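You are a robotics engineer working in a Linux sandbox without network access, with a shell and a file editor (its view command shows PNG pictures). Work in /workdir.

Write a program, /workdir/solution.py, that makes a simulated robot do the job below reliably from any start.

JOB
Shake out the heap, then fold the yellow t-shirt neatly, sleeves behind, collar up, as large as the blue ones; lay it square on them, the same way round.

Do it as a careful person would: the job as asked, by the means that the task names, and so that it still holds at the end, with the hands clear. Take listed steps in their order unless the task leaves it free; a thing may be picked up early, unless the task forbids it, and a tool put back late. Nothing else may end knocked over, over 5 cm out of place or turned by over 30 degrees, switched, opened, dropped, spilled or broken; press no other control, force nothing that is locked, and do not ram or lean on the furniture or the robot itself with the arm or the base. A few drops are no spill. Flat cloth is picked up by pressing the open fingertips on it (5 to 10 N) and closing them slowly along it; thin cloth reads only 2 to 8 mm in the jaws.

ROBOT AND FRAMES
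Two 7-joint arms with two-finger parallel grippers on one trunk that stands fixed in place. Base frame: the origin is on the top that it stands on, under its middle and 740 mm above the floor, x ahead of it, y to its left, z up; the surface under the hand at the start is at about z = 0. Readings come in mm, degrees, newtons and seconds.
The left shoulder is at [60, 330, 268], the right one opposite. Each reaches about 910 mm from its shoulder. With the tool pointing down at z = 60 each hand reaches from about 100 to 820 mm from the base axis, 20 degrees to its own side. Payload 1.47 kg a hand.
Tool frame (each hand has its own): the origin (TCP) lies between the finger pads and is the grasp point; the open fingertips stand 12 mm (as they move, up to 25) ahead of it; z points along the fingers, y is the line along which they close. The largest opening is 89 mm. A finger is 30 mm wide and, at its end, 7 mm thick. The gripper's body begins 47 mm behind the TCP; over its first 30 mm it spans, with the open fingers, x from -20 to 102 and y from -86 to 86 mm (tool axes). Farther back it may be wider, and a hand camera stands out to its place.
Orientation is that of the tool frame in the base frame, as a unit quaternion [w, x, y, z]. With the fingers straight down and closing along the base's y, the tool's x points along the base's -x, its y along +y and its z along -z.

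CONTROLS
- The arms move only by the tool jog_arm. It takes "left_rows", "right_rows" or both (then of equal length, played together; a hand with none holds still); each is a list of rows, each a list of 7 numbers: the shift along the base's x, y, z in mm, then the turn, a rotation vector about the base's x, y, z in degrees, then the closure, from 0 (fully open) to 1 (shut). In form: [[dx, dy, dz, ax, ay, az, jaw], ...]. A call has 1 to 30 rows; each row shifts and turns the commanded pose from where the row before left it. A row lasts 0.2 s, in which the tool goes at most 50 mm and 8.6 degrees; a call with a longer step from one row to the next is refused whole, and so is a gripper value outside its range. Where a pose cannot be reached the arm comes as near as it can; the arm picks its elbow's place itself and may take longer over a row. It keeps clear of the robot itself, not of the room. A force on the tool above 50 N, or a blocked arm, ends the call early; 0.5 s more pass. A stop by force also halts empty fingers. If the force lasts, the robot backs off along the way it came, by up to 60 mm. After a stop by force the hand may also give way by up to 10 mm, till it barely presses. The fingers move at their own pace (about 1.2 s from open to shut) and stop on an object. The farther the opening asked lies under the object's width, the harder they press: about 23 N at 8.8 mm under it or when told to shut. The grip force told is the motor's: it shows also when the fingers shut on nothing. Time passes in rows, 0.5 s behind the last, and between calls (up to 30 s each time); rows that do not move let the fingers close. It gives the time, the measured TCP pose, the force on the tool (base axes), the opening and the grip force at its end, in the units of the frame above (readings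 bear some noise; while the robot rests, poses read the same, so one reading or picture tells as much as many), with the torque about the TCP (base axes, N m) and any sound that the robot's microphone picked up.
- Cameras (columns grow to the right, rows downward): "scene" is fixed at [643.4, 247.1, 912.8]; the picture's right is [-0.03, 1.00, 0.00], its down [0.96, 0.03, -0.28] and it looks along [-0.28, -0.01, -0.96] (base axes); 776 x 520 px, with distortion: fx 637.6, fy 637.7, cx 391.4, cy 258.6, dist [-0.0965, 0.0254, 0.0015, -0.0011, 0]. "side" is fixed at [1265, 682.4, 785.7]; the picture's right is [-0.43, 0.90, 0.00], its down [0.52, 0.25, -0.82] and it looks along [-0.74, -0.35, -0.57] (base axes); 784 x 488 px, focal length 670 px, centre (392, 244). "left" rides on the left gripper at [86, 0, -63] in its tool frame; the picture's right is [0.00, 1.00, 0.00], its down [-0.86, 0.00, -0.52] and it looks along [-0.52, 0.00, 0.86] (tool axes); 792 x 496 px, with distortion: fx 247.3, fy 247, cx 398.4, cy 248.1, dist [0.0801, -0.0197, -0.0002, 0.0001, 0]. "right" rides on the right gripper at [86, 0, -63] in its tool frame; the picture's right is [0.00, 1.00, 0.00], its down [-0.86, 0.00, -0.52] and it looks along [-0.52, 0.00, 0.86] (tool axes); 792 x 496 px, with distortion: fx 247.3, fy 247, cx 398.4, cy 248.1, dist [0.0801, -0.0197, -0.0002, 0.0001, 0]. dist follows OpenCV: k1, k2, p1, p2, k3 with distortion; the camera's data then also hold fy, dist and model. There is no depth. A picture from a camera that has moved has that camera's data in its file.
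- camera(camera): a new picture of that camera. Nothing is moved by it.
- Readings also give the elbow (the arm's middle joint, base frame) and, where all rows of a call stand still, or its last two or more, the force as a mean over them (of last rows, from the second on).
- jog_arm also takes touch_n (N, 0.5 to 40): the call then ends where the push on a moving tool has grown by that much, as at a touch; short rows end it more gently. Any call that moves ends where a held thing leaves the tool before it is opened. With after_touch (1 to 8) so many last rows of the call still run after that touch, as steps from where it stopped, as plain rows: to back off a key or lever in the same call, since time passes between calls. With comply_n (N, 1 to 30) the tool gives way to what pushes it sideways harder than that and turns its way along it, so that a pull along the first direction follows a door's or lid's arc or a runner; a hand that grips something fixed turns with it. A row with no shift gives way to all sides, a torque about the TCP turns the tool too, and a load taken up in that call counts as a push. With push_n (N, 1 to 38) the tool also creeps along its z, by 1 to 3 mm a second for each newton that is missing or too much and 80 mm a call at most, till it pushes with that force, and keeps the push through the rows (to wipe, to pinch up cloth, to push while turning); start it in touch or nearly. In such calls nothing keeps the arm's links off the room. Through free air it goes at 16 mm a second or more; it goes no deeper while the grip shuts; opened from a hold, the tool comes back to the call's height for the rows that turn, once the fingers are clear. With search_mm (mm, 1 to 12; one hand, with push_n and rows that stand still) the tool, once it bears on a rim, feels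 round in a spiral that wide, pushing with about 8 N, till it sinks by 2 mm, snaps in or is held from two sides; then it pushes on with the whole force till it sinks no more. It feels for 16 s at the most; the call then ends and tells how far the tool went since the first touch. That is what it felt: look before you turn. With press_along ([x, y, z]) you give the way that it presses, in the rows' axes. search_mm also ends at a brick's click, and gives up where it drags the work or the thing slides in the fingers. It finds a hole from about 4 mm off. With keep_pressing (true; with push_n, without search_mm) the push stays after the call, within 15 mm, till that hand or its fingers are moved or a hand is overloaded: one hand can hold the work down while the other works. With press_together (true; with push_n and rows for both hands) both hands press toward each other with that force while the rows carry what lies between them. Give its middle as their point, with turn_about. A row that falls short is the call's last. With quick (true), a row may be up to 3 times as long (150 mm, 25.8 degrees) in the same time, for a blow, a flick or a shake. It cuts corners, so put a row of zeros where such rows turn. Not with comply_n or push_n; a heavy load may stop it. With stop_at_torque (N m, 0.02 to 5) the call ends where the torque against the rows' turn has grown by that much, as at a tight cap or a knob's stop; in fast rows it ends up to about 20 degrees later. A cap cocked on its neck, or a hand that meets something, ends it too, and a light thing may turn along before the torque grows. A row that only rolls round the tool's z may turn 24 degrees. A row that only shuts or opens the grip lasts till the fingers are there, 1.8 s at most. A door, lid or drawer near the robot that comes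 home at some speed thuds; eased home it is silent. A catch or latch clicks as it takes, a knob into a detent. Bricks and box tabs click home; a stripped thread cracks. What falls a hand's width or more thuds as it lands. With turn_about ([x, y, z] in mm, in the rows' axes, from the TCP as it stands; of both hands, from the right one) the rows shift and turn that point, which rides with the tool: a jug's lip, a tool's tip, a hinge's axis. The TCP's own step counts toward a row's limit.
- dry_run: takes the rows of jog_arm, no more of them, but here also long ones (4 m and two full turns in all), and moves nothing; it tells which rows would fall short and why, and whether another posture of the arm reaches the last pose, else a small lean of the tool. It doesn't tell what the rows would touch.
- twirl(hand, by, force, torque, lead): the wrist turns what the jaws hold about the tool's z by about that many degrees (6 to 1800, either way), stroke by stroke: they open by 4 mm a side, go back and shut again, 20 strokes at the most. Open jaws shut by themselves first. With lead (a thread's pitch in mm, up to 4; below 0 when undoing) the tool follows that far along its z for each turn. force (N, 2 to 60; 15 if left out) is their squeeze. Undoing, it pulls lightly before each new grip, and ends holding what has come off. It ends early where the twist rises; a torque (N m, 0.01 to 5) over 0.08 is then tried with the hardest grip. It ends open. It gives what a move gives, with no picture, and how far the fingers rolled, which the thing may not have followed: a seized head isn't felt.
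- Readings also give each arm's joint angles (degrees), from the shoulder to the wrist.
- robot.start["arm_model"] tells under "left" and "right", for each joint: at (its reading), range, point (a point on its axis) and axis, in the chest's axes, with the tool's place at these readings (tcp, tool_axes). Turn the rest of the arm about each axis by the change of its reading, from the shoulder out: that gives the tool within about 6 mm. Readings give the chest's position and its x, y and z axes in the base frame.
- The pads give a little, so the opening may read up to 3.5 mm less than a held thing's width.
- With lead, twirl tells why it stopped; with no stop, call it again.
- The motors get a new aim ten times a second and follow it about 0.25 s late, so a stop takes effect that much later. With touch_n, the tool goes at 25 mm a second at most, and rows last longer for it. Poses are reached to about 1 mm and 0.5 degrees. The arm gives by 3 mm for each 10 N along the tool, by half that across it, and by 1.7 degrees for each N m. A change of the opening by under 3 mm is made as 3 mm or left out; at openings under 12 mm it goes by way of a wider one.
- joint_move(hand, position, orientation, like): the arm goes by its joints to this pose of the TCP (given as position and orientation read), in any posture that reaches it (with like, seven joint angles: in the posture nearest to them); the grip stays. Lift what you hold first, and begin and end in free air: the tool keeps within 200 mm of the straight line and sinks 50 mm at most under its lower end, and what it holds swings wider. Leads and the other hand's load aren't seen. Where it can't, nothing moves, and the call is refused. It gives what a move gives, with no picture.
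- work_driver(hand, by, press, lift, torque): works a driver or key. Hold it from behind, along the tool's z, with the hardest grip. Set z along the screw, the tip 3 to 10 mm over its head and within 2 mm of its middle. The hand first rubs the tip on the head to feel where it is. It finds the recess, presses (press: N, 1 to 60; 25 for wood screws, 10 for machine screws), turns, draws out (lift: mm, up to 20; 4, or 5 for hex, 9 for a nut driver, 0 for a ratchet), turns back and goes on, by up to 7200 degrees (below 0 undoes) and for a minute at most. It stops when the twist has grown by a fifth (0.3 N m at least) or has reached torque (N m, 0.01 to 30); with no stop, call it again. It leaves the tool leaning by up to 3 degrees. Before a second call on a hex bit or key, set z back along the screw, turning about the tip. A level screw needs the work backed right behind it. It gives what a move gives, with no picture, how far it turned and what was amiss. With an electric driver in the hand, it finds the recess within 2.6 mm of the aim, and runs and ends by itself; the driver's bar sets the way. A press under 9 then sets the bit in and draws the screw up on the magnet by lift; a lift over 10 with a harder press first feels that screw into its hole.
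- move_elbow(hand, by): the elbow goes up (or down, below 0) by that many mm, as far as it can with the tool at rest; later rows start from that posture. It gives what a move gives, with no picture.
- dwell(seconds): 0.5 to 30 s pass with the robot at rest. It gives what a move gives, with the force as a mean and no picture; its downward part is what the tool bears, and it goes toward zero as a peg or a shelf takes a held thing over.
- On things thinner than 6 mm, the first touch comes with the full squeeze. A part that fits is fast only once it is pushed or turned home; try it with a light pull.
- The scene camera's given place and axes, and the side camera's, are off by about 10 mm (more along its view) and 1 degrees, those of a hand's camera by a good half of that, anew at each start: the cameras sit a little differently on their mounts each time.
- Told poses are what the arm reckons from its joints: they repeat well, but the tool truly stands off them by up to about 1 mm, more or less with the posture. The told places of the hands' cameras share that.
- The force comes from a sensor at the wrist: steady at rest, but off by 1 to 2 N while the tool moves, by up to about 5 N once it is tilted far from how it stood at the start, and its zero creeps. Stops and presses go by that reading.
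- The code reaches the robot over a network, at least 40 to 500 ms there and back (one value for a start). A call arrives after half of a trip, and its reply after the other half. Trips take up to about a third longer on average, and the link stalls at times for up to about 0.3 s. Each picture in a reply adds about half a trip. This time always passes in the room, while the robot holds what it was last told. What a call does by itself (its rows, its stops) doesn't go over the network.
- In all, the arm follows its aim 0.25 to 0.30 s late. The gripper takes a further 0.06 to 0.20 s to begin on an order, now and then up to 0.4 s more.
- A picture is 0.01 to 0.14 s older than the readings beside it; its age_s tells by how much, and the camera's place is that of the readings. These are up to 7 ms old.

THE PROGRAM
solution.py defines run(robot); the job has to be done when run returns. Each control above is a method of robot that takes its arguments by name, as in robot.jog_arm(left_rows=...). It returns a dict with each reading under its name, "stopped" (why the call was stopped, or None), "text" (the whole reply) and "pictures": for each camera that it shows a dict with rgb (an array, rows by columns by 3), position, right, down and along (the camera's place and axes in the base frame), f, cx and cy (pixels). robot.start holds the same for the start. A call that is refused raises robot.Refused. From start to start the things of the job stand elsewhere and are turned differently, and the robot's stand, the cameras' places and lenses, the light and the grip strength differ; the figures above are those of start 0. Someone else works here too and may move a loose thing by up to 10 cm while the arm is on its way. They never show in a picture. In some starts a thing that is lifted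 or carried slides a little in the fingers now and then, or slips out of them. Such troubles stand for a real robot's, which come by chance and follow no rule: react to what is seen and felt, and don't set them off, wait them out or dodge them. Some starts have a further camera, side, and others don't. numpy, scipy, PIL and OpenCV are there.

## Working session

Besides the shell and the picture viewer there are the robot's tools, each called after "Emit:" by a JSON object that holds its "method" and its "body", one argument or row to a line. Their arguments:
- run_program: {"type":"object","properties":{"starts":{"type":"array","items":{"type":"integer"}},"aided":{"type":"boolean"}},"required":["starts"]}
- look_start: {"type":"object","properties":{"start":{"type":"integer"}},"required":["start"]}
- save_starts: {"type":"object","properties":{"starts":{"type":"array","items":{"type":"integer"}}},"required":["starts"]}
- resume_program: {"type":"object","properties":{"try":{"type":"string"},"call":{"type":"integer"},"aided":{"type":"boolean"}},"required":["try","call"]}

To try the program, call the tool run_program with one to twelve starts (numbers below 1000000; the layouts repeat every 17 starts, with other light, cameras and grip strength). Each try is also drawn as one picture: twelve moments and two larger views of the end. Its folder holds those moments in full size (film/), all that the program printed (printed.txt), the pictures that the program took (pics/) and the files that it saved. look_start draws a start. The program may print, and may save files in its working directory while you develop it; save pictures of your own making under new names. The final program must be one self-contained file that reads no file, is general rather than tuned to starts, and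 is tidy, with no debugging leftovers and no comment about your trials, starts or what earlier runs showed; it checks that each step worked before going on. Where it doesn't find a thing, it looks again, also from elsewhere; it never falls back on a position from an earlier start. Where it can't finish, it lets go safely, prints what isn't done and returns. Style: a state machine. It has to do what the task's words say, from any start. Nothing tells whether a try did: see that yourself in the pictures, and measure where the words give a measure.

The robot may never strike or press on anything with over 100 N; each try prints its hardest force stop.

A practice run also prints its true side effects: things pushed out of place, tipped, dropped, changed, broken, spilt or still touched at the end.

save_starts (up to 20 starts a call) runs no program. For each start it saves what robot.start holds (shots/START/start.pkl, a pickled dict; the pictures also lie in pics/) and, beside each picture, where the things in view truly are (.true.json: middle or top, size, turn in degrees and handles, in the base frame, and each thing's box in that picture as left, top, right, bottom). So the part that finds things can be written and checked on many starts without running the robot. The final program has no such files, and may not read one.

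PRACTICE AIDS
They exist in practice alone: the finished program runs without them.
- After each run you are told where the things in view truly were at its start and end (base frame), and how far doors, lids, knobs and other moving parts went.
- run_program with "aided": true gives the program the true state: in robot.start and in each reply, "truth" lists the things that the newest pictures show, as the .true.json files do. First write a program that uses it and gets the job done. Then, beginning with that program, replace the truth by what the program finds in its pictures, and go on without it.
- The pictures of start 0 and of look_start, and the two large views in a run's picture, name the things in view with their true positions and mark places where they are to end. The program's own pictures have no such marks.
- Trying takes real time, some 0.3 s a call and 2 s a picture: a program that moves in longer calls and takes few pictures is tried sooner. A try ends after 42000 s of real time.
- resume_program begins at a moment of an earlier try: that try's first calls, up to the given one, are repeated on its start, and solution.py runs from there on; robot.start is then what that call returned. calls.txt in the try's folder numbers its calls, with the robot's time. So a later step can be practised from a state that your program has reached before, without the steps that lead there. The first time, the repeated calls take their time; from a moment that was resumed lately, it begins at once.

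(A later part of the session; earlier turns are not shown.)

View /tmp/m.jpg

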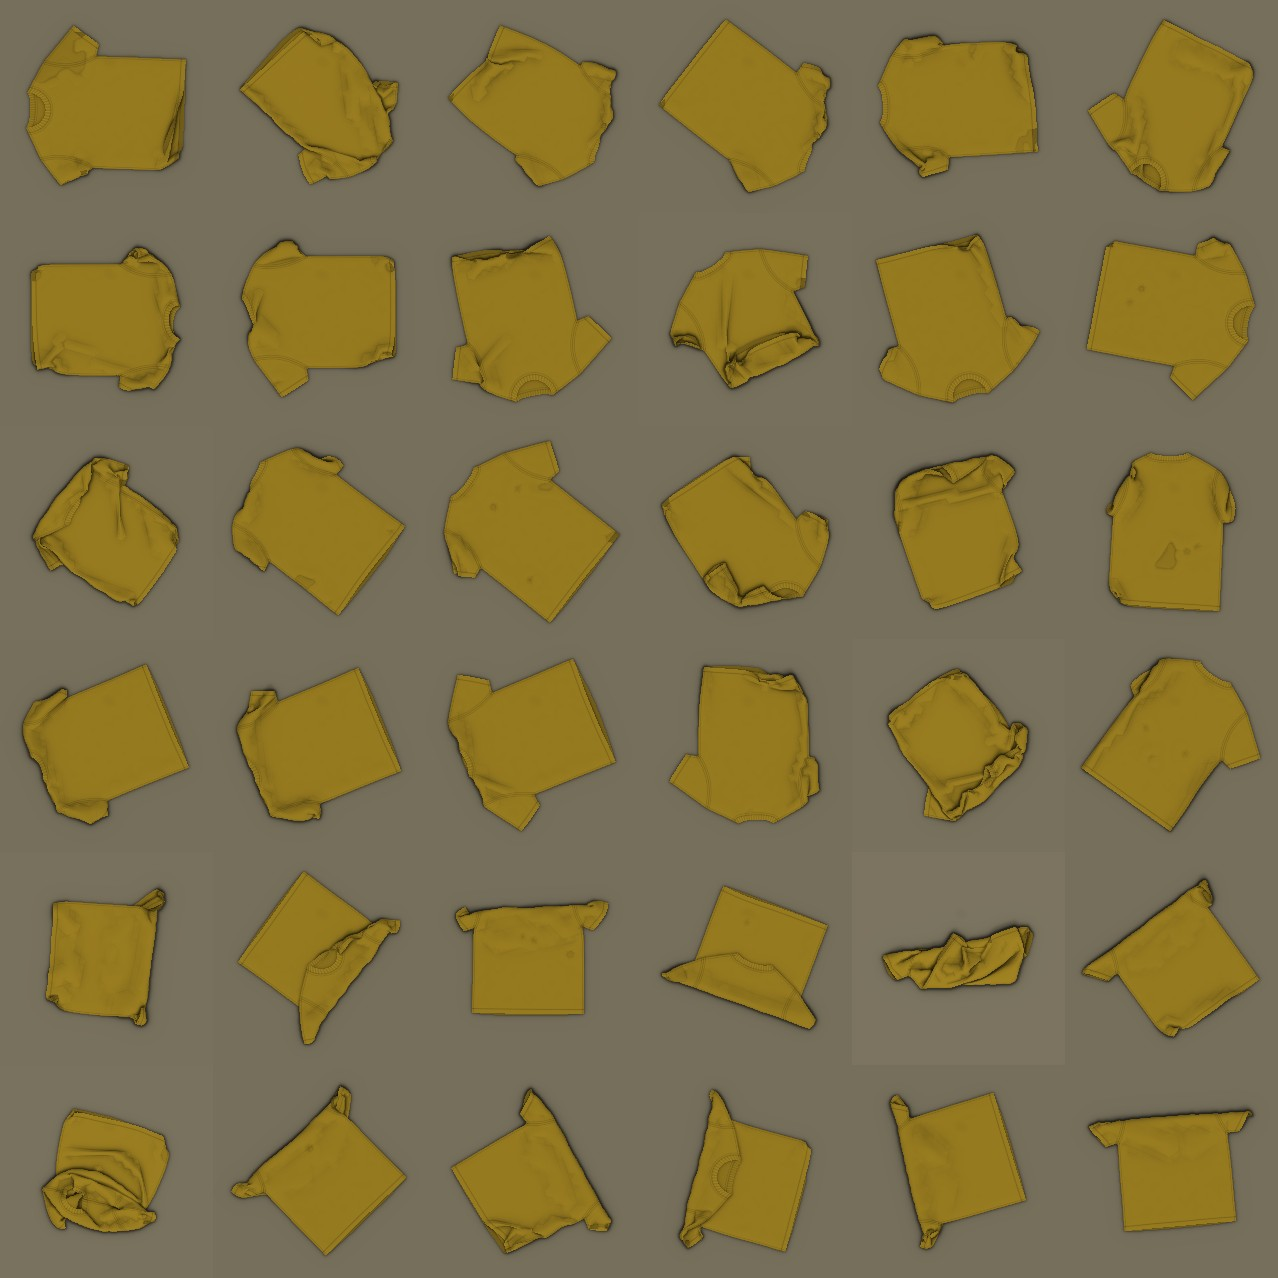

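```bash
cd /workdir; python - <<'E'
s=open('src/d_sight.py').read()
s=s.replace('''class Chart:
    """A level square as seen from above, put together from views, the most trusted first."""

    def __init__(self, centre, half, views, room, height=4.0, step=2.0):
        self.step, self.height = step, height
        self.origin = at_height(centre, height) - [half, half, 0]
''','''class Grid:
    """Level cells; columns run along the base's x, rows along its y."""

    def __init__(self, origin, step):
        self.origin, self.step = origin, step

    def index(self, points):
        return (np.asarray(points)[..., :2] - self.origin[:2]) / self.step

    def place(self, indices):
        indices = np.asarray(indices, float)
        return np.concatenate([self.origin[:2] + indices * self.step, 0 * indices[..., :1]], -1)

    def at(self, values, points):
        column, row = np.moveaxis(self.index(points), -1, 0)
        found = ndi.map_coordinates(values, [np.ravel(row), np.ravel(column)], order=1, mode="nearest")
        return found.reshape(row.shape)


class Chart(Grid):
    """A level square as seen from above, put together from views, the most trusted first."""

    def __init__(self, centre, half, views, room, height=4.0, step=2.0):
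        super().__init__(at_height(centre, height) - [half, half, 0], step)
''')
a=s.index('    def index(self, points):',s.index('def merged')); b=s.index('def largest_patch')
s=s[:a].rstrip()+'\n\n\n'+s[b:]
a=s.index('class Outline:')
s=s[:a]+'''class Outline:
    """The outline of a patch on a grid: its rim in steps of about 8 mm, with the way inward at each."""

    def __init__(self, grid, mask):
        self.grid, self.mask = grid, mask
        self.area = mask.sum() * grid.step ** 2
        inner, outer = (cv2.distanceTransform(m.astype(np.uint8), cv2.DIST_L2, 5) for m in (mask, ~mask))
        self.depth = (inner - outer - mask + 0.5) * grid.step
        stride = int(8 / grid.step)
        self.points = grid.place(np.argwhere(mask[::stride, ::stride])[:, ::-1] * stride)
        self.centre = self.points.mean(0)
        contour = max(cv2.findContours(mask.astype(np.uint8), cv2.RETR_EXTERNAL, cv2.CHAIN_APPROX_NONE)[0], key=len)
        line = ndi.gaussian_filter1d(grid.place(contour[::-1, 0]), 3.5 / grid.step, axis=0, mode="wrap")
        line = np.r_[line, line[:1]]
        along = np.r_[0, np.cumsum(norm(np.diff(line, axis=0)))]
        steps = np.linspace(0, along[-1], max(int(along[-1] / 8), 8), endpoint=False)
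        self.rim = np.stack([np.interp(steps, along, column) for column in line.T], 1)
        self.inward = np.cross(UP, unit(ndi.gaussian_filter1d(self.rim, 2.2, axis=0, order=1, mode="wrap")))

    def inside(self, points):
        """How far inside the outline the points lie."""
        return self.grid.at(self.depth, points)

    def features(self):
        """The shape as seen from each point of the rim, in that point's own axes."""
        count = len(self.rim)
        axes = np.stack([self.inward, np.cross(self.inward, UP)], 1)
        steps = np.array([2, 4, 7, 12, 20, 34])
        steps = np.r_[steps, -steps]
        neighbours = self.rim[(np.arange(count)[:, None] + steps) % count] - self.rim[:, None]
        neighbours = neighbours @ np.swapaxes(axes, 1, 2) / (4.0 * np.abs(steps)[:, None])
        radii = np.repeat([45.0, 95, 170, 270, 390], 9)
        fan = heading(np.outer([34, 30, 26, 20, 15], np.arange(-4, 5)).ravel())[:, :2] * radii[:, None]
        around = np.tanh(self.inside(self.rim[:, None] + fan @ axes) / (0.3 * radii))
        middle = (axes @ (self.centre - self.rim)[..., None])[..., 0] / 120
        whole = np.tile([self.area / 4e4 - 2.7, count / 50 - 3.5], (count, 1))
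        return np.c_[neighbours.reshape(count, -1), around, middle, whole].astype(np.float32)
'''
open('src/d_sight.py','w').write(s)
E
cat > dev/net.py <<'E'
"""contour net: data and training"""
import sys; sys.path.insert(0,'/workdir/dev')
import gen,draw,pickle,time,os
from lib import *
CL={}
def cl(mi):
    if mi not in CL: CL[mi]=gen.Cloth(*gen.MESHES[mi])
    return CL[mi]
INSET=24.
def observe(c,x,rng,noise=1.):
    """outline as a chart would give it, and the maps for the labels"""
    x=np.array(x[:,:3],'f4'); m=(x[:,:2].min(0)+x[:,:2].max(0))/2; d=x[:,:2]-m
    for _ in range(2): x[:,:2]+=noise*rng.normal(size=2)*2.2*np.sin(d@rng.normal(size=2)/110+rng.uniform(0,6.3))[:,None]
    if rng.random()<.3*noise: x[:,:2]+=rng.normal(size=2)*5*np.tanh((d@heading(rng.uniform(0,360))[:2]-rng.normal()*130)/8)[:,None]/2
    x[:,2]*=1+noise*rng.uniform(-.2,.5)
    eye=np.r_[m+rng.normal(size=2)*130*noise,rng.uniform(330,700)]; step=3.; size=int(((x[:,:2].max(0)-x[:,:2].min(0)).max()+120)/step); o=m-size*step/2
    z,a,b,cnt=draw.geometry(c,x,o,step,size,eye,4.); mask=cv2.GaussianBlur((z>0).astype('f4'),(0,0),rng.uniform(.6,1.3))+noise*.1*draw.blobs(rng,size,size//4)>rng.uniform(.35,.6)
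    return Outline(Grid(np.r_[o,0],step),largest_patch(mask)),cnt
def labels(o,cnt):
    b=cv2.GaussianBlur(cnt,(0,0),7/o.grid.step); p=o.rim+INSET*o.inward; s=np.stack([o.grid.at(np.ascontiguousarray(b[...,k]),p) for k in range(4)],1)
    m=s/np.maximum(s[:,3:],1e-3); cover=np.clip((o.inside(p)-2)/8,0,1)
    q=np.array([[np.exp(-np.maximum(m[:,2]-2*(m[:,0]*u*sg+m[:,1]*v)+u*u+v*v-150,0)/(2*w*w))*cover for sg in(1,-1)] for (u,v),w in list(draw.TARGETS.values())[:3]])
    return np.c_[q.max(1).T,np.clip(np.abs(m[:,0])/262,0,1),np.clip(m[:,1]/473,0,1),np.clip((s[:,3]-2)/4,0,1)].astype('f4'),q
def sample(d,rng):
    x=d['x'].astype('f4')*[rng.choice([-1,1]),1,1]; x[:,:2]=x[:,:2]@(spin(np.array([0,0,rng.uniform(0,6.3)]))[:2,:2]*rng.uniform(.96,1.04)+rng.normal(size=(2,2))*.012)
    o,cnt=observe(cl(d['mi']),x,rng); return o.features().astype('f2'),labels(o,cnt)[0].astype('f2')
class Net:
    def __init__(s,F,W=40,dil=(1,3,9,20,2,6),out=6,seed=0):
        r=np.random.default_rng(seed); s.dil=dil; n=lambda *sh,k=1.:(r.normal(size=sh)*k/np.sqrt(sh[0])).astype('f4')
        s.P=[n(F+1,W)]
        for d in dil: s.P+=[n(6,W),n(W+1,W,k=.6)]
        s.P+=[n(W+1,out,k=.2)]; s.P[-1][-1,:3]=-3; s.m=[0*p for p in s.P]; s.v=[0*p for p in s.P]; s.t=0
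    def forward(s,X,lens,keep=False):
        P=s.P; st=np.r_[0,np.cumsum(lens)[:-1]]; s0=np.repeat(st,lens); L=np.repeat(lens,lens); i=np.arange(len(X))-s0
        h=np.maximum(X@P[0][:-1]+P[0][-1],0); mem=[h]
        for k,d in enumerate(s.dil):
            D,Wt=P[1+2*k],P[2+2*k]; idx=[s0+(i+j*d)%L for j in(-2,-1,0,1,2)]; taps=[h if j==2 else h.take(idx[j],0) for j in range(5)]
            mean=np.add.reduceat(h,st)/lens[:,None].astype('f4'); g=np.repeat(mean*D[5],lens,0)
            for j in range(5): g+=taps[j]*D[j]
            a=np.maximum(g@Wt[:-1]+Wt[-1],0); h=h+a-0*a if False else h+a; mem.append((idx,taps,mean,g,a))
        y=h@P[-1][:-1]+P[-1][-1]
        if keep: s.mem=X,lens,st,mem,h
        return 1/(1+np.exp(-np.clip(y,-20,20)))
    def backward(s,dy,lr,wd=.02):
        X,lens,st,mem,h=s.mem; P=s.P; G=[None]*len(P); lin=lambda x,d:np.r_[x.T@d,d.sum(0)[None]]
        G[-1]=lin(h,dy); dh=dy@P[-1][:-1].T
        for k in range(len(s.dil))[::-1]:
            idx,taps,mean,g,a=mem[k+1]; D,Wt=P[1+2*k],P[2+2*k]; da=dh*(a>0); G[2+2*k]=lin(g,da); dg=da@Wt[:-1].T; sg=np.add.reduceat(dg,st)
            G[1+2*k]=np.array([np.einsum('nw,nw->w',t,dg) for t in taps]+[(sg*mean).sum(0)]); dh=dh+np.repeat(sg*D[5]/lens[:,None].astype('f4'),lens,0)
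            for j in range(5): dh+=(dg if j==2 else dg.take(idx[4-j],0))*D[j]
        G[0]=lin(X,dh*(mem[0]>0)); s.t+=1
        for p,g,m,v in zip(P,G,s.m,s.v):
            m+=.1*(g-m); v+=.01*(g*g-v); p-=lr*(m/(1-.9**s.t)/(np.sqrt(v/(1-.99**s.t))+1e-8)+wd*p)
    def __call__(s,o): f=o.features(); return s.forward(f,np.array([len(f)]))
WT=np.array([3,2,2,.5,.7,.4],'f4')
def pack(items): return np.concatenate([a for a,_ in items]).astype('f4'),np.concatenate([b for _,b in items]).astype('f4'),np.array([len(a) for a,_ in items])
def score(net,val):
    X,Y,lens=pack(val); p=net.forward(X,lens); e=np.cumsum(lens); out=[]
    for k in range(3):
        r=np.array([(Y[b-n:b,k][p[b-n:b,k].argmax()],Y[b-n:b,k].max()) for b,n in zip(e,lens)]); out.append(r[:,0].sum()/r[:,1].sum())
    return round(float((-(Y*np.log(p+1e-6)+(1-Y)*np.log(1-p+1e-6))*WT).sum(1).mean()),4),np.round(out,3).tolist()
def train(name,seconds,W=40,dil=(1,3,9,20,2,6),init=None,lr=4e-3,reuse=8):
    rng=np.random.default_rng(1); D=gen.load(); val=[sample(d,rng) for d in D[:400]]; D=D[400:]; buf=[sample(D[rng.integers(len(D))],rng) for _ in range(300)]
    net=pickle.load(open(init,'rb')) if init else Net(buf[0][0].shape[1],W,dil); t0=tl=time.time(); n=0; print('params',sum(p.size for p in net.P),len(D),flush=True)
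    while time.time()<t0+seconds:
        for _ in range(24//reuse):
            it=sample(D[rng.integers(len(D))],rng)
            if len(buf)<9000: buf.append(it)
            else: buf[rng.integers(len(buf))]=it
        X,Y,lens=pack([buf[i] for i in rng.integers(len(buf),size=24)]); p=net.forward(X,lens,True); f=(time.time()-t0)/seconds
        net.backward((p-Y)*WT/len(X),np.float32(lr*min(1,n/200+.02)*(.02+.98*(1+np.cos(np.pi*min(f,1)))/2))); n+=1
        if time.time()>tl+max(seconds/15,20) or f>.999:
            tl=time.time(); D=gen.load()[400:]; net.mem=None; print(n,len(D),score(net,val),flush=True); pickle.dump(net,open(f'/workdir/data/{name}.net','wb'))
    net.mem=None; pickle.dump(net,open(f'/workdir/data/{name}.net','wb')); print('end',n,score(net,val))
E
cd dev; export OMP_NUM_THREADS=1; python -c "
from net import *
rng=np.random.default_rng(0); D=gen.load(); print(len(D))
for i in range(20): cl(i); draw.subdivide(cl(i))
t=time.time(); S=[sample(d,rng) for d in D[:100]]; print((time.time()-t)*10,'ms',S[0][0].shape)
X,Y,l=pack(S); print(X.mean(0),X.std(0),Y.mean(0),l.mean())
o,cnt=observe(cl(D[3]['mi']),D[3]['x'].astype('f4'),rng); print(o.inside(o.rim+20*o.inward).mean(),o.inside(o.rim).mean())
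train('t0',100)
"
```

```text
660
7.959861755371094 ms (91, 73)
[ 0.1  1.9  0.1  1.9  0.2  1.8  0.4  1.7  0.5  1.5  0.8  1.1  0.1 -1.9  0.1 -1.9  0.2 -1.8  0.4 -1.7  0.5 -1.5  0.8 -1.1 -0.9 -0.5  0.6  0.9  1.   0.9  0.6
 -0.5 -0.9 -0.9 -0.3  0.4  0.8  0.9  0.8  0.4 -0.3 -0.9 -0.7 -0.3  0.2  0.5  0.6  0.5  0.2 -0.3 -0.7 -0.5 -0.3 -0.1  0.1  0.2  0.1 -0.1 -0.3 -0.5 -0.6 -0.5
 -0.4 -0.3 -0.3 -0.3 -0.4 -0.5 -0.6  1.4  0.   0.2 -0.1] [0.4 0.1 0.4 0.2 0.5 0.3 0.6 0.4 0.7 0.5 0.7 0.6 0.4 0.1 0.4 0.2 0.5 0.3 0.6 0.4 0.7 0.5 0.7 0.6 0.2 0.4 0.5 0.2 0.1 0.2 0.5 0.4 0.2 0.3 0.5 0.6 0.4 0.3 0.4
 0.6 0.5 0.3 0.4 0.6 0.7 0.6 0.5 0.6 0.7 0.6 0.4 0.5 0.6 0.6 0.6 0.7 0.6 0.6 0.6 0.5 0.3 0.4 0.4 0.5 0.5 0.5 0.4 0.4 0.3 0.5 0.8 1.1 0.7] [0.1 0.1 0.1 0.5 0.5 0.2] 162.56
20.573862 1.3544381
params 14486 265
410 285 (1.6934, [0.8889999985694885, 0.8619999885559082, 0.8109999895095825])
804 302 (1.6635, [0.8939999938011169, 0.8709999918937683, 0.796999990940094])
1205 318 (1.6453, [0.8920000195503235, 0.8830000162124634, 0.8040000200271606])
1609 332 (1.6453, [0.890999972820282, 0.8790000081062317, 0.8059999942779541])
2003 348 (1.6438, [0.8949999809265137, 0.8759999871253967, 0.8090000152587891])
end 2003 (1.6438, [0.8949999809265137, 0.8759999871253967, 0.8090000152587891])
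```

```bash
cd /workdir; ls runs/006_start9 runs/006_start9/pics runs/006_start9/film; python dev/mont.py 2 700 $(ls runs/006_start9/pics/*left.png | tail -1) $(ls runs/006_start2/pics/*left.png | tail -1) $(ls runs/006_start5/pics/*left.png | tail -1) $(ls runs/006_start9/film/* | tail -1)
```

```text
runs/006_start9:
calls.txt
film
film.png
log.pkl
pics
printed.txt
solution.py

runs/006_start9/film:
00_0s.png
01_0s.png
02_6s.png
03_6s.png
04_6s.png
05_12s.png
06_12s.png
07_21s.png
08_21s.png
09_21s.png
10_21s.png
11_21s.png

runs/006_start9/pics:
000_left.json
000_left.png
000_right.json
000_right.png
000_scene.json
000_scene.png
000_side.json
000_side.png
007_left.json
007_left.png
009_left.json
009_left.png
012_left.json
012_left.png
```

View /tmp/m.jpg

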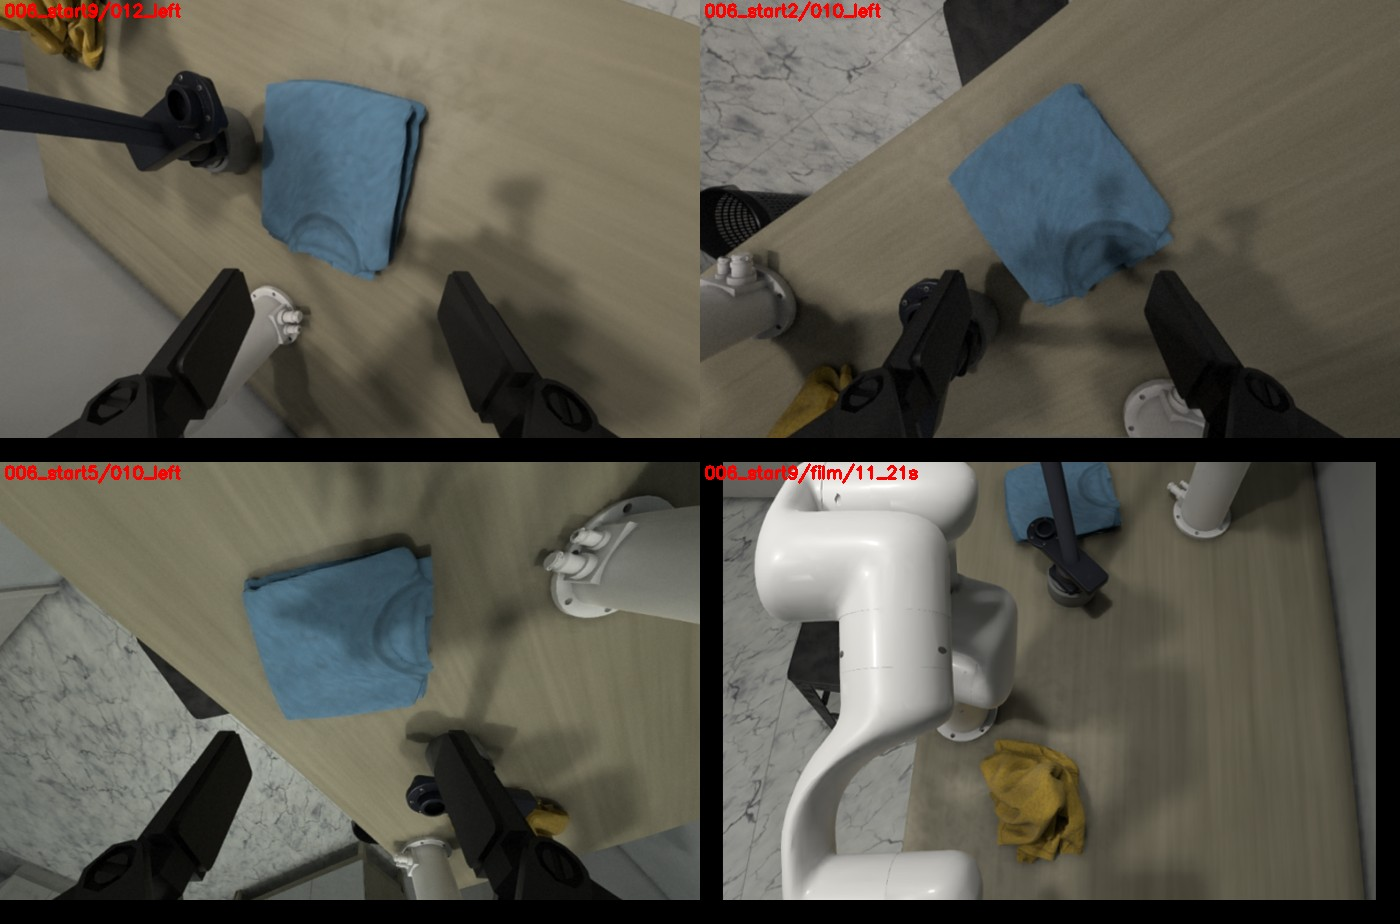

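```bash
cd /workdir; cat > dev/gaptest.py <<'E'
from foldtest import *
import pickle,os
PILES={2:(-211,99,50),3:(-262,231,44),4:(-268,172,38),5:(-237,176,20),6:(-201,173,65),7:(-189,150,49),9:(-164,121,61),10:(-172,147,35),12:(-227,122,50),13:(-271,166,27),16:(-295,261,60)}
Rz=lambda a:np.array([hd(a),hd(a+90),UPv])
def packets():
    out=[]
    for k,kw in enumerate(KW):
        f=f'/tmp/packet{k}.npy'
        if not os.path.exists(f): np.save(f,packet(kw)[1])
        out.append((Cloth(15,th=2.4,soft=.1,**kw),np.load(f)))
    return out
class Scene:
    def __init__(s,c,x0,i):
        s.c,s.x0=c,x0; x,y,s.a=PILES[i]; s.m=np.array([x,y,0.]); s.up=hd(s.a); s.side=hd(s.a-90); I=np.eye(3)
        c.boxes([(s.m,np.array([s.side,s.up,UPv]),[95,110,29],12),([0,0,0],I,[0,0,300],43),([60,330,0],I,[0,0,300],47)])
    def put(s,centre,collar):
        "x0 has its collar toward -y"
        s.c.set(s.x0@Rz(collar+90)+centre); return hd(collar),hd(collar-90)
    def local(s): return (s.c.x[:,:3]-s.m)@np.array([s.side,s.up,UPv]).T
    def mask(s):
        z=geometry(s.c,s.local(),np.array([-250,-250.]),2.,250)[0]; j,i=np.nonzero(z>0); return np.c_[i,j]*2.-250,z[z>0]
    def measure(s):
        p,z=s.mask(); lo,hi=np.percentile(p,[.3,99.7],0); n=s.local()[s.c.marks['N']]
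        return np.r_[lo+[107,122],hi-[107,122]].round().astype(int).tolist(),round(len(p)*4/np.prod(hi-lo),2),int(np.percentile(z,98)-41),int(n[0])
    def pic(s,text=''):
        im=top(s.c,s.local().astype('f4'),marks=False,half=200,step=1.8,centre=(0,0)); n=len(im)/2
        cv2.rectangle(im,(int(n-122/1.8),int(n-107/1.8)),(int(n+122/1.8),int(n+107/1.8)),(255,120,0),1); cv2.putText(im,text,(3,14),0,.45,(255,255,255),1); return im
    def corners(s):
        p,_=s.mask(); out=[]
        for sg in([1,1],[-1,1],[-1,-1],[1,-1]):
            d=p@sg; out.append((p[d>d.max()-8].mean(0),np.array(sg)*[102,117]))
        return out
    def world(s,p): return s.m+p[0]*s.side+p[1]*s.up
    def correct(s):
        p,t=max(s.corners(),key=lambda c:nrm(c[0]-c[1])-.5*((c[0]-c[1])@un(c[1])))
        if nrm(p-t)<14: return False
        pts=s.mask()[0]; d=un(pts[nrm(pts-p)<60].mean(0)-p); out=brg(s.world(-d)-s.m)
        h=Edge(s.c,[s.world(p+d*38)],[out],tilt=40,floor=41); h.by(UPv*12,100).to(s.world(t-un(t)*36)+UPv*66,150,a=h.a+((brg(s.world(t)-s.m)-out+180)%360-180)).by(-UPv*8,100,sq=10); h.release(); return True
GAP=np.array([29,162,0.]); G=169.7
def glide(h,pts,speed=200):
    for p,a in pts: h.to(p,speed,a=h.a+((a-h.a+180)%360-180))
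def edge_first(s,z=75,swing=0):
    up,side=s.put(GAP-hd(G)*260,G+180); p=GAP-hd(G)*260-up*88; h=Edge(s.c,[p],[G]); e=s.m-s.up*88; b=s.a+180
    glide(h,[(p+UPv*25,G),(GAP-hd(G)*30+UPv*z,G),(GAP+hd(G)*60+UPv*z,G+5),(e+s.up*120-s.side*swing+UPv*z,(G+2*b)/3),(e+UPv*65,b)]); h.by(-UPv*8,100,sq=20); h.release()
def corner_first(s,z=70,sg=-1):
    e=s.m-s.up*92+sg*s.side*77; b=brg(e-s.m)%360; col=G+(s.a-b); up,side=s.put(GAP-hd(G)*330,col); p=GAP-hd(G)*330-up*92+sg*side*77; h=Edge(s.c,[p],[G])
    glide(h,[(p+UPv*20,G),(GAP-hd(G)*30+UPv*z,G),(GAP+hd(G)*60+UPv*z,G),(e-hd(b)*120+UPv*z,(G+2*b)/3),(e+UPv*60,b)]); h.by(-UPv*5,100,sq=20); h.release()
def hang(s,sg=-1,two=False):
    o=np.array([400,0,0.]); up,side=s.put(o,s.a); d=sg*up; off=[side*75,-side*75] if two else[0*side]; h=Edge(s.c,[o+d*88+k for k in off],[brg(d)]*len(off)); e=s.m+d*88+np.array(off); L=210; keep=s.c.nbox; s.c.nbox=1
    h.by(-d*L*.4+UPv*L*.7,250).to(h.p*[1,1,0]+UPv*(L+70),250,sq=90).to(e-d*(L-20)+UPv*(L+70),250).rest(.6); s.c.nbox=keep
    h.by(-UPv*45,150).to(e-d*L*.4+UPv*(41+L*.6),200).to(e+UPv*65,200,sq=50).by(-UPv*5,100,sq=20); h.release()
WAYS={'edge':edge_first,'edgehigh':lambda s:edge_first(s,120,30),'corner':corner_first,'hangfold':hang,'hangcollar':lambda s:hang(s,1),'two':lambda s:hang(s,1,True)}
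if __name__=='__main__':
    ims=[]
    for name,way in WAYS.items():
        for (c,x0),i in zip(packets()*2,(2,5,9)):
            s=Scene(c,x0,i); way(s); a=s.measure(); ims.append(s.pic(f'{name} {i}')); n=0
            while n<4 and s.correct(): n+=1
            print(name,i,a,'->',n,s.measure(),flush=True); ims.append(s.pic(f'{n} fixes'))
    sheet(ims,6)
E
cd dev; OMP_NUM_THREADS=1 python gaptest.py
```

```text
edge 2 ([33, 20, 67, 2], np.float64(0.74), 28, 88) -> 4 ([-59, -18, 25, -28], np.float64(0.92), 14, -32)
edge 5 ([31, 18, 73, 4], np.float64(0.72), 25, 86) -> 4 ([-29, -68, 11, 4], np.float64(0.82), 18, 79)
edge 9 ([33, 20, 59, 10], np.float64(0.75), 27, 102) -> 4 ([11, -2, 53, -8], np.float64(0.91), 24, 73)
edgehigh 2 ([3, 22, 37, 2], np.float64(0.77), 27, 52) -> 4 ([-71, -16, 8, -16], np.float64(0.86), 24, -36)
edgehigh 5 ([-15, 24, 29, 6], np.float64(0.75), 25, 16) -> 4 ([-87, 10, 29, 10], np.float64(0.85), 15, -30)
edgehigh 9 ([25, 18, 61, 8], np.float64(0.74), 26, 86) -> 4 ([-49, 18, 31, -4], np.float64(0.9), 23, 5)
corner 2 ([3, 20, 25, 2], np.float64(0.95), 29, 9) -> 4 ([1, -4, 45, -18], np.float64(0.92), 25, 43)
corner 5 ([-21, 18, 13, 10], np.float64(0.91), 20, -11) -> 4 ([-45, 0, 27, -14], np.float64(0.9), 16, 13)
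corner 9 ([25, 10, 39, -8], np.float64(0.95), 26, 53) -> 4 ([21, -8, 63, -20], np.float64(0.96), 25, 61)
hangfold 2 ([-17, 24, 3, 6], np.float64(0.81), 33, 2) -> 4 ([-41, 32, 55, 16], np.float64(0.88), 17, 6)
hangfold 5 ([-11, 16, 5, 18], np.float64(0.73), 34, 9) -> 4 ([-43, -14, 71, -12], np.float64(0.79), 18, -28)
hangfold 9 ([-3, 20, 11, 4], np.float64(0.8), 34, 6) -> 4 ([-81, 10, 41, 4], np.float64(0.79), 19, -29)
hangcollar 2 ([-5, -18, 25, -20], np.float64(0.89), 31, 11) -> 4 ([-45, -24, 47, 0], np.float64(0.88), 17, -3)
hangcollar 5 ([21, -20, 71, -38], np.float64(0.76), 25, 20) -> 4 ([0, 4, 39, 6], np.float64(0.84), 25, -74)
hangcollar 9 ([27, -54, 23, -30], np.float64(0.78), 31, 18) -> 2 ([-19, -6, 19, 6], np.float64(0.93), 26, -66)
two 2 ([-15, 14, 23, 0], np.float64(0.95), 20, -1) -> 4 ([-63, -10, -11, -8], np.float64(0.91), 23, -73)
two 5 ([-16, 16, 51, 2], np.float64(0.94), 21, 11) -> 4 ([-57, -2, 55, 0], np.float64(0.95), 9, 0)
two 9 ([-15, 16, 25, 2], np.float64(0.96), 20, 3) -> 4 ([-45, -6, 39, -4], np.float64(0.97), 12, -12)
```

View /tmp/m.jpg

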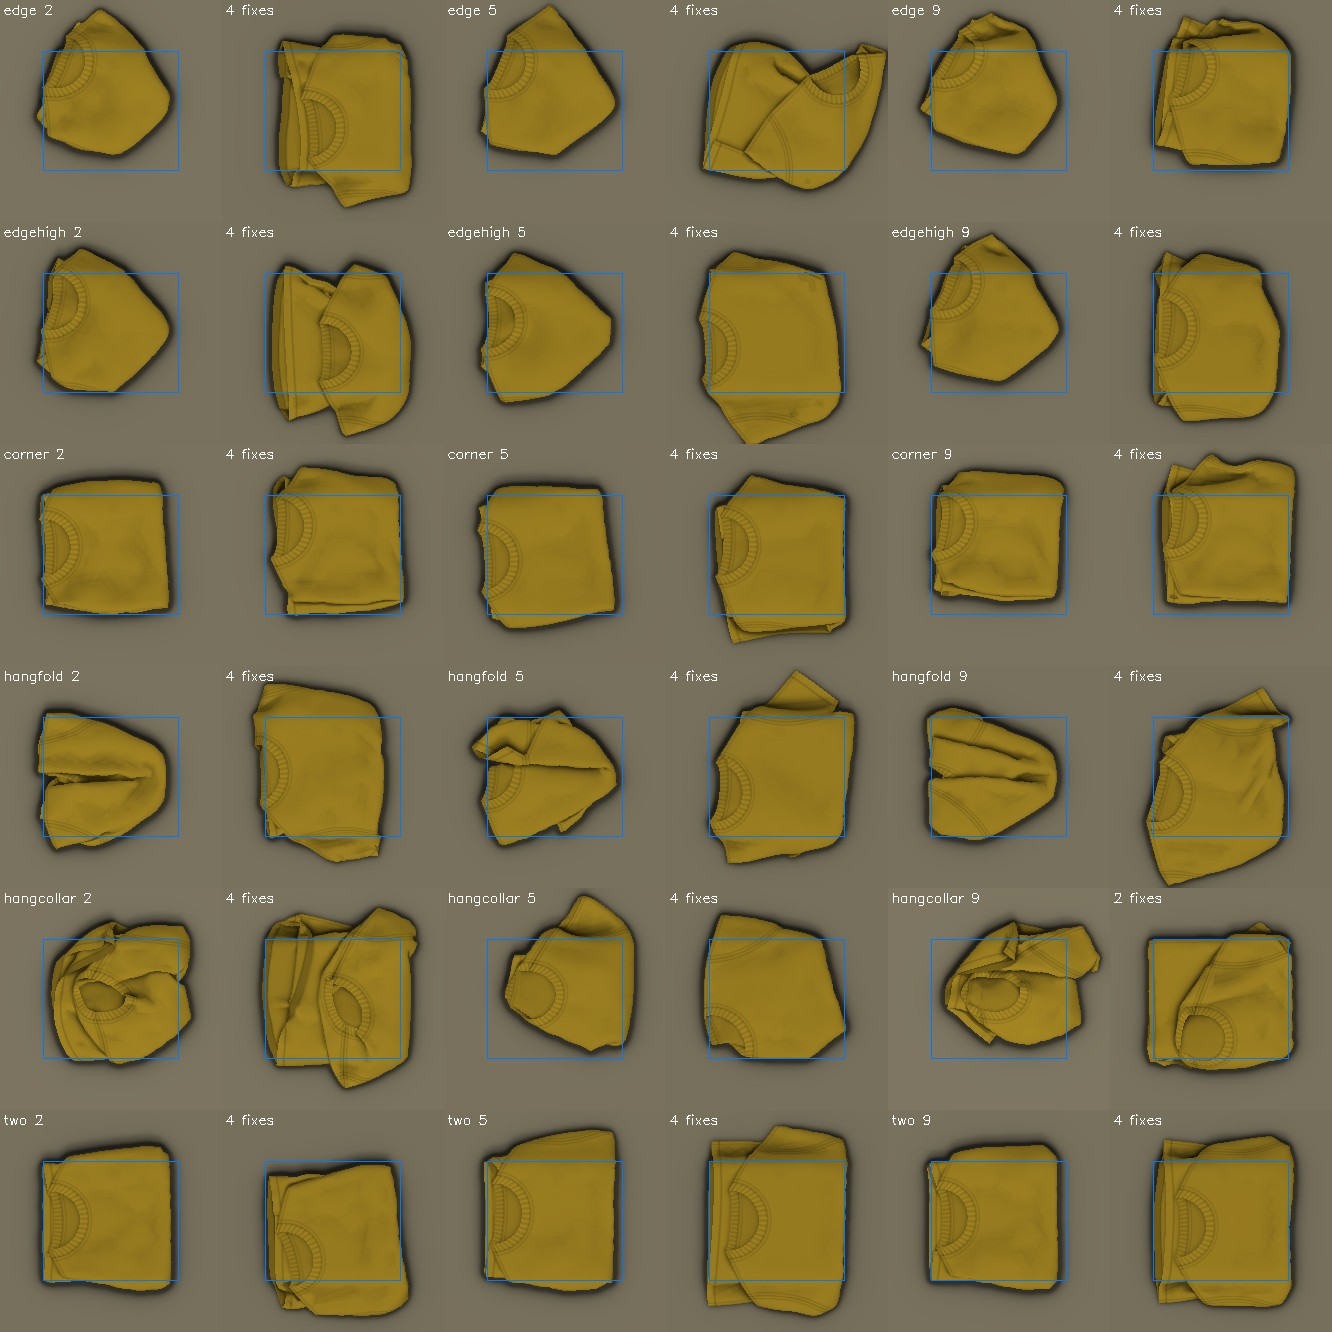

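```bash
cd /workdir; cat > dev/fold1.py <<'E'
from foldtest import *
def one(c,u,v,s,F,lift=.7,out=None):
    h=Edge(c,[P(s*u,v)],[90-90*s if out is None else out],depth=30); arc(h,[P(s*(2*F-u),v)],z=16,lift=lift); h.release()
def seen(c,uv,inset,s):
    i=nrm(c.uv*[-1,1]-np.array(uv)*[s,1]).argmin(); p=c.x[i,:3].astype(float); j=nrm(c.uv*[-1,1]-(np.array(uv)+inset)*[s,1]).argmin(); q=c.x[j,:3].astype(float); return p,q
def again(c,uv,inset,s,F):
    p,q=seen(c,uv,inset,s); h=Edge(c,[q],[brg(p-q)],depth=30); u,v=np.array(uv)+inset; arc(h,[P(s*(2*F-u),v)],z=16,lift=.7); h.release()
F=104
def a(c,s): one(c,215,335,s,F); again(c,(170,20),(-28,0),s,F)
def b(c,s): one(c,142,20,s,F); again(c,(243,335),(-28,0),s,F)
def d(c,s): one(c,142,130,s,F); again(c,(243,335),(-28,0),s,F)
def e(c,s): one(c,215,335,s,F); again(c,(170,80),(-28,0),s,F)
def two(c,s): h=Edge(c,[P(s*142,20),P(s*215,335)],[90-90*s]*2,depth=30); arc(h,[P(s*(2*F-142),20),P(s*(2*F-215),335)],z=16,lift=.7); h.release()
ims=[]
for way in(a,b,d,e,two):
    for kw in KW:
        c=Cloth(15,th=2.4,soft=.1,**kw); c.flat(face=-1); c.settle()
        for s in(1,-1): way(c,s); ims.append(top(c,marks=False,half=270,step=2.5))
        half(c); ims.append(top(c,marks=False,half=270,step=2.5)); print(way.__name__,size(c))
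sheet(ims,6)
E
cd dev; OMP_NUM_THREADS=1 python fold1.py
```

```text
a ([228.0, 233.0], 0.93, [15.0, 28.0])
a ([230.0, 336.0], 0.97, [10.0, 23.0])
b ([242.0, 233.0], 0.9, [14.0, 28.0])
b ([236.0, 328.0], 0.89, [12.0, 24.0])
d ([230.0, 258.0], 0.87, [15.0, 28.0])
d ([260.0, 234.0], 0.89, [14.0, 25.0])
e ([232.0, 308.0], 0.87, [13.0, 25.0])
e ([329.0, 237.0], 0.93, [11.0, 22.0])
two ([232.0, 212.0], 0.97, [18.0, 28.0])
two ([234.0, 247.0], 0.89, [15.0, 25.0])
```

View /tmp/m.jpg

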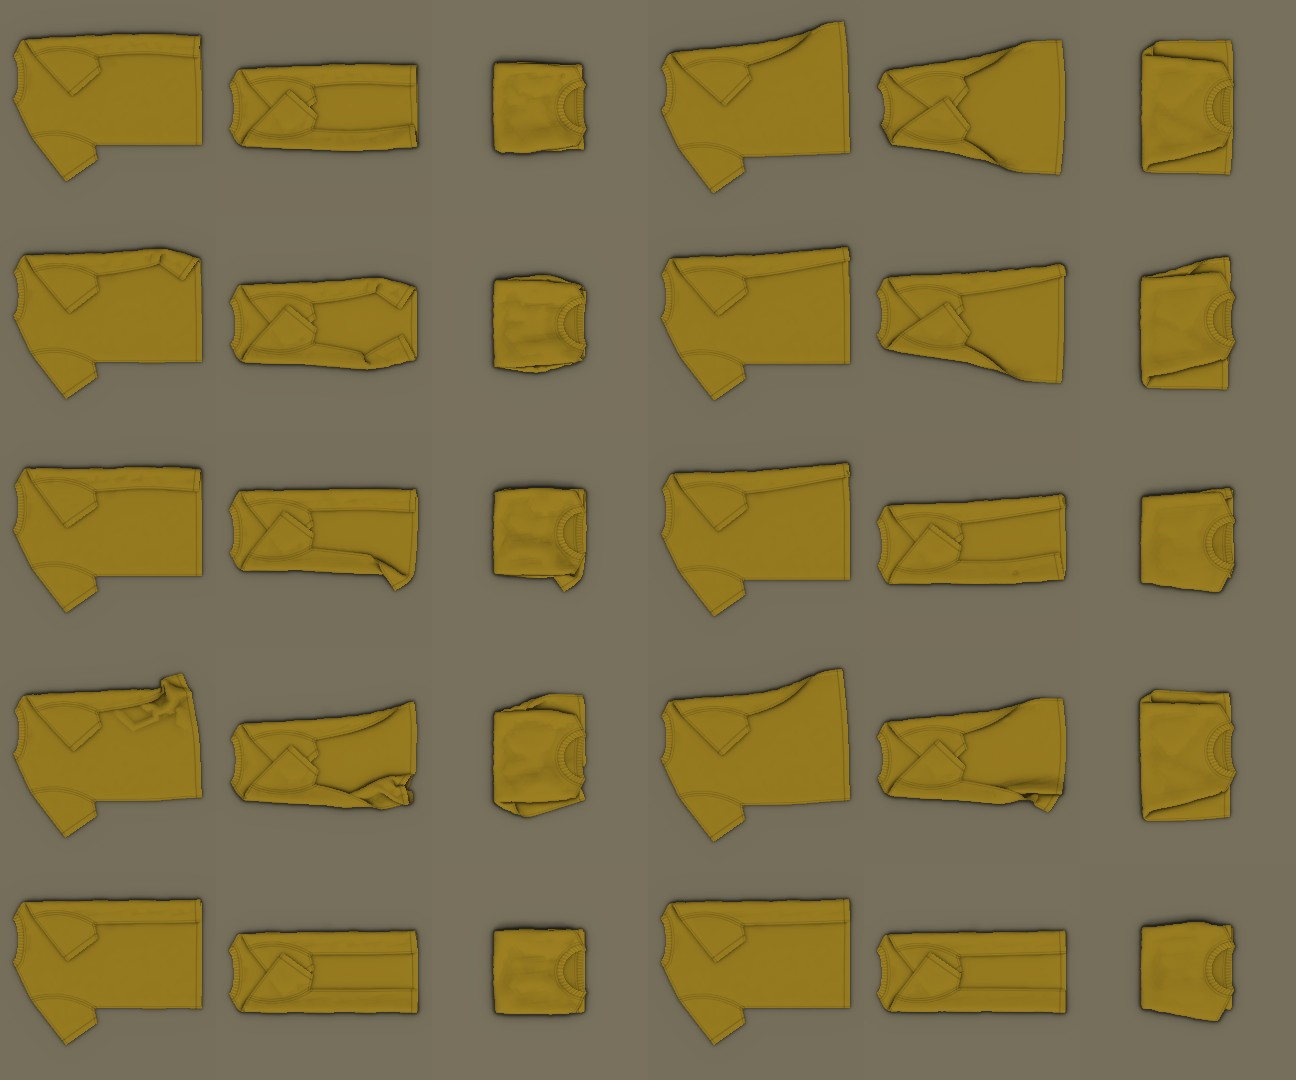

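```bash
cd /workdir; (cd dev; OMP_NUM_THREADS=1 nohup nice python gen.py 2 6000 >/dev/null 2>&1 &) ; ls runs/005*/chart*; python - <<'E'
import sys; sys.path.insert(0,'dev')
from charts import *
from aid import chart_picture
import pickle
ims=[];keep=[]
for run in sorted(glob.glob('runs/005_start*')):
    i=int(run.split('start')[1]); room=Room(*ROOMS[i%17])
    for k,(views,y) in enumerate(surveys(run)):
        c=np.array(y['centre'])*[1,1,0]; ch=Chart(c,330,views,room); m=largest_patch((ch.merged(yellowness)>0)); o=Outline(ch,m)
        keep.append((run,k,y,ch.origin,m))
        if o.area>95000:
            im=chart_picture(ch); cv2.putText(im,f'{run[-6:]} {k} {o.area:.0f} {y["lies_open"]}',(3,14),0,.45,(255,255,255),1); ims.append(im)
pickle.dump(keep,open('/tmp/realmasks.pkl','wb')); print(y)
while len(ims)%4: ims.append(ims[0]*0)
cv2.imwrite('/tmp/m.jpg',np.vstack([np.hstack(ims[i:i+4]) for i in range(0,len(ims),4)]),[1,92])
E
```

```text
runs/005_start1/chart1.jpg
runs/005_start1/chart2.jpg
runs/005_start1/chart3.jpg
runs/005_start2/chart1.jpg
runs/005_start2/chart2.jpg
runs/005_start2/chart3.jpg
runs/005_start2/chart4.jpg
runs/005_start2/chart5.jpg
runs/005_start3/chart1.jpg
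runs/005_start3/chart2.jpg
runs/005_start3/chart3.jpg
runs/005_start3/chart4.jpg
runs/005_start3/chart5.jpg
runs/005_start5/chart1.jpg
runs/005_start5/chart2.jpg
runs/005_start5/chart3.jpg
runs/005_start5/chart4.jpg
runs/005_start5/chart5.jpg
runs/005_start6/chart1.jpg
runs/005_start6/chart2.jpg
runs/005_start6/chart3.jpg
runs/005_start6/chart4.jpg
runs/005_start6/chart5.jpg
runs/005_start9/chart1.jpg
runs/005_start9/chart2.jpg
runs/005_start9/chart3.jpg
runs/005_start9/chart4.jpg
runs/005_start9/chart5.jpg
{'name': 'yellow t-shirt', 'centre': [409.0, -172.0, 9.0], 'corners': [[651.0, -170.0, 18.0], [511.0, 86.0, 9.0], [194.0, -263.0, 7.0], [389.0, -386.0, 18.0]], 'top_z': 38.0, 'own_corners': [[549.0, 38.0, 2.0], [604.0, -80.0, 13.0], [410.0, -352.0, 3.0], [293.0, -120.0, 1.0]], 'lies_open': 0.67, 'neck': [214.0, -280.0, 3.0]}
```

View /tmp/m.jpg

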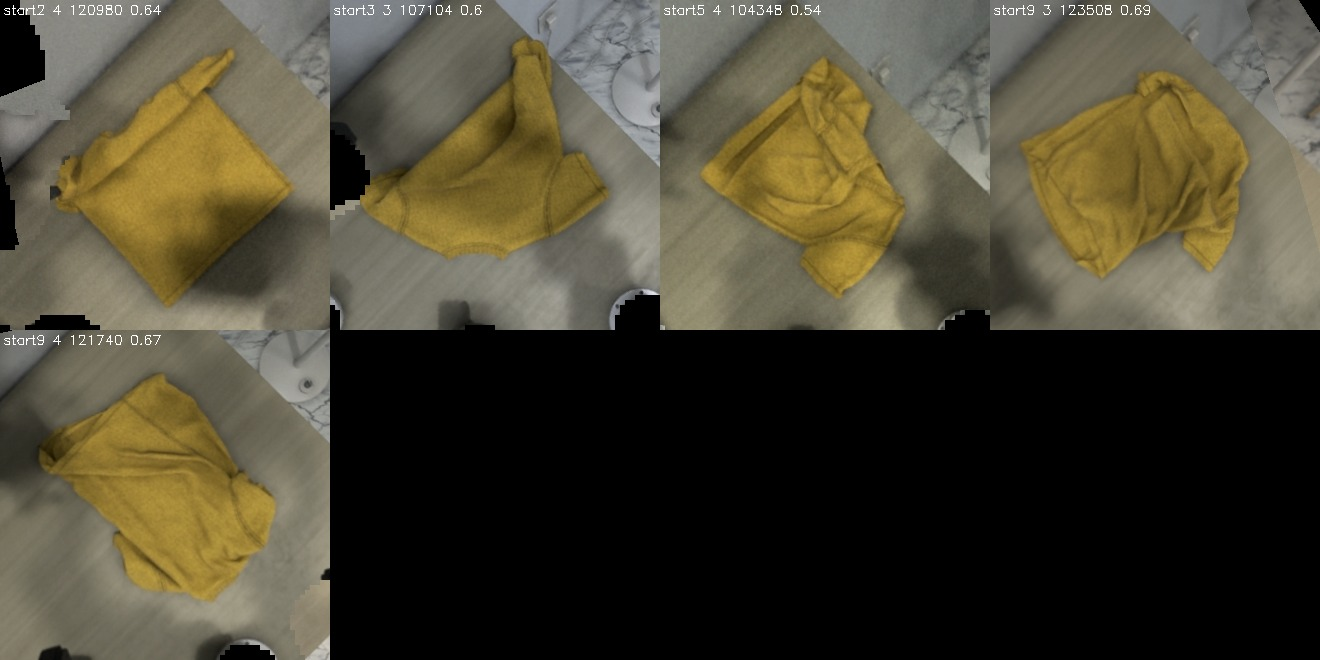

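```bash
cd /workdir; cat > dev/piles.py <<'E'
import sys,os; sys.path.insert(0,'/workdir/dev')
from lib import *
def pile_views():
    out=[]
    for run in sorted(glob.glob('/workdir/runs/006_start*')):
        i=int(run.split('start')[1]); arms=arms_of(start(i)); files=sorted(f for f in glob.glob(run+'/pics/*.png') if not os.path.basename(f).startswith('000')); k=0; now=start(i); L=list(recs(run+'/log.pkl'))
        blue=[t for n,a,r in L for t in r.get('truth') or [] if 'blue' in t['name']]
        for n,a,r in L:
            if n!='camera': now=r; continue
            f=files[k]; k+=1
            if k>3: break
            v=loadview(f); v.file=f; sp={h:arms[h].spheres(np.radians(now[h+'_joint angles'])[None])[0] for h in HANDS}
            def pose(h):
                w,x,yy,z=now[h+'_orientation']; return np.array(now[h+'_position']),Rotation.from_quat([x,yy,z,w]).as_matrix()
            v.blinds=np.concatenate([POLE_SPHERES]+[own_blinds(sp[h],*[pose(h)[0]+TIP*pose(h)[1][:,2],pose(h)[1]]) if h==a['camera'] else with_radii(sp[h],RADII+14) for h in HANDS])
            out.append((i,v,max(blue,key=lambda t:t['centre'][2]),{t['centre'][2]:(t['centre'][:2],t['yaw'],t['size']) for t in blue}))
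    return out
if __name__=='__main__':
    TIP=0; ims=[]
    for i,v,t,al in pile_views():
        print(i,v.position,al); up=heading(t['yaw']+90); side=np.cross(up,UP); g=np.arange(-150,150,1.4)
        cells=at_height(t['centre'],39)+g[None,:,None]*side-g[:,None,None]*up; im=cv2.remap(v.rgb,v.project(cells),None,cv2.INTER_CUBIC)[...,::-1].copy(); cv2.putText(im,str(i),(3,14),0,.5,(0,0,255),1); ims.append(im)
    while len(ims)%6: ims.append(ims[0]*0)
    cv2.imwrite('/tmp/m.jpg',np.vstack([np.hstack(ims[i:i+6]) for i in range(0,len(ims),6)]),[1,92])
E
python dev/piles.py | cut -c1-260 | awk 'NR%3==0'
```

```text
0 [328.5  20.1 316.9] {31.0: ([309.0, 44.0], 34.0, [215.0, 244.0, 21.0]), 10.0: ([312.0, 44.0], 32.0, [215.0, 244.0, 21.0]), 30.0: ([308.0, 45.0], 34.0, [215.0, 244.0, 21.0]), 29.0: ([309.0, 44.0], 34.0, [215.0, 244.0, 21.0])}
10 [-224.4   70.8  311.9] {31.0: ([-172.0, 147.0], -55.0, [215.0, 244.0, 21.0]), 10.0: ([-172.0, 143.0], -57.0, [215.0, 244.0, 21.0])}
12 [-135.    62.3  317.9] {31.0: ([-227.0, 122.0], -40.0, [215.0, 244.0, 21.0]), 10.0: ([-231.0, 127.0], -43.0, [215.0, 244.0, 21.0])}
13 [-275.4  271.5  318.5] {31.0: ([-271.0, 166.0], -63.0, [215.0, 244.0, 21.0]), 10.0: ([-275.0, 168.0], -66.0, [215.0, 244.0, 21.0])}
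16 [-288.4  322.8  318. ] {31.0: ([-295.0, 261.0], -30.0, [215.0, 244.0, 21.0]), 10.0: ([-302.0, 267.0], -33.0, [215.0, 244.0, 21.0])}
2 [-246.   110.2  304.5] {31.0: ([-211.0, 99.0], -40.0, [215.0, 244.0, 21.0]), 10.0: ([-215.0, 104.0], -43.0, [215.0, 244.0, 21.0])}
3 [-133.   264.4  313.3] {31.0: ([-262.0, 231.0], -46.0, [215.0, 244.0, 21.0]), 10.0: ([-265.0, 231.0], -48.0, [215.0, 244.0, 21.0])}
4 [-273.7  273.6  319.3] {31.0: ([-268.0, 172.0], -52.0, [215.0, 244.0, 21.0]), 10.0: ([-268.0, 169.0], -55.0, [215.0, 244.0, 21.0])}
5 [-257.3  276.4  318.4] {31.0: ([-237.0, 176.0], -70.0, [215.0, 244.0, 21.0]), 10.0: ([-244.0, 182.0], -72.0, [215.0, 244.0, 21.0])}
7 [-73.  145.1 450.6] {31.0: ([-189.0, 150.0], -41.0, [215.0, 244.0, 21.0]), 10.0: ([-193.0, 154.0], -43.0, [215.0, 244.0, 21.0])}
9 [-361.3  270.5  480.6] {31.0: ([-164.0, 121.0], -29.0, [215.0, 244.0, 21.0]), 10.0: ([-171.0, 127.0], -31.0, [215.0, 244.0, 21.0])}
```

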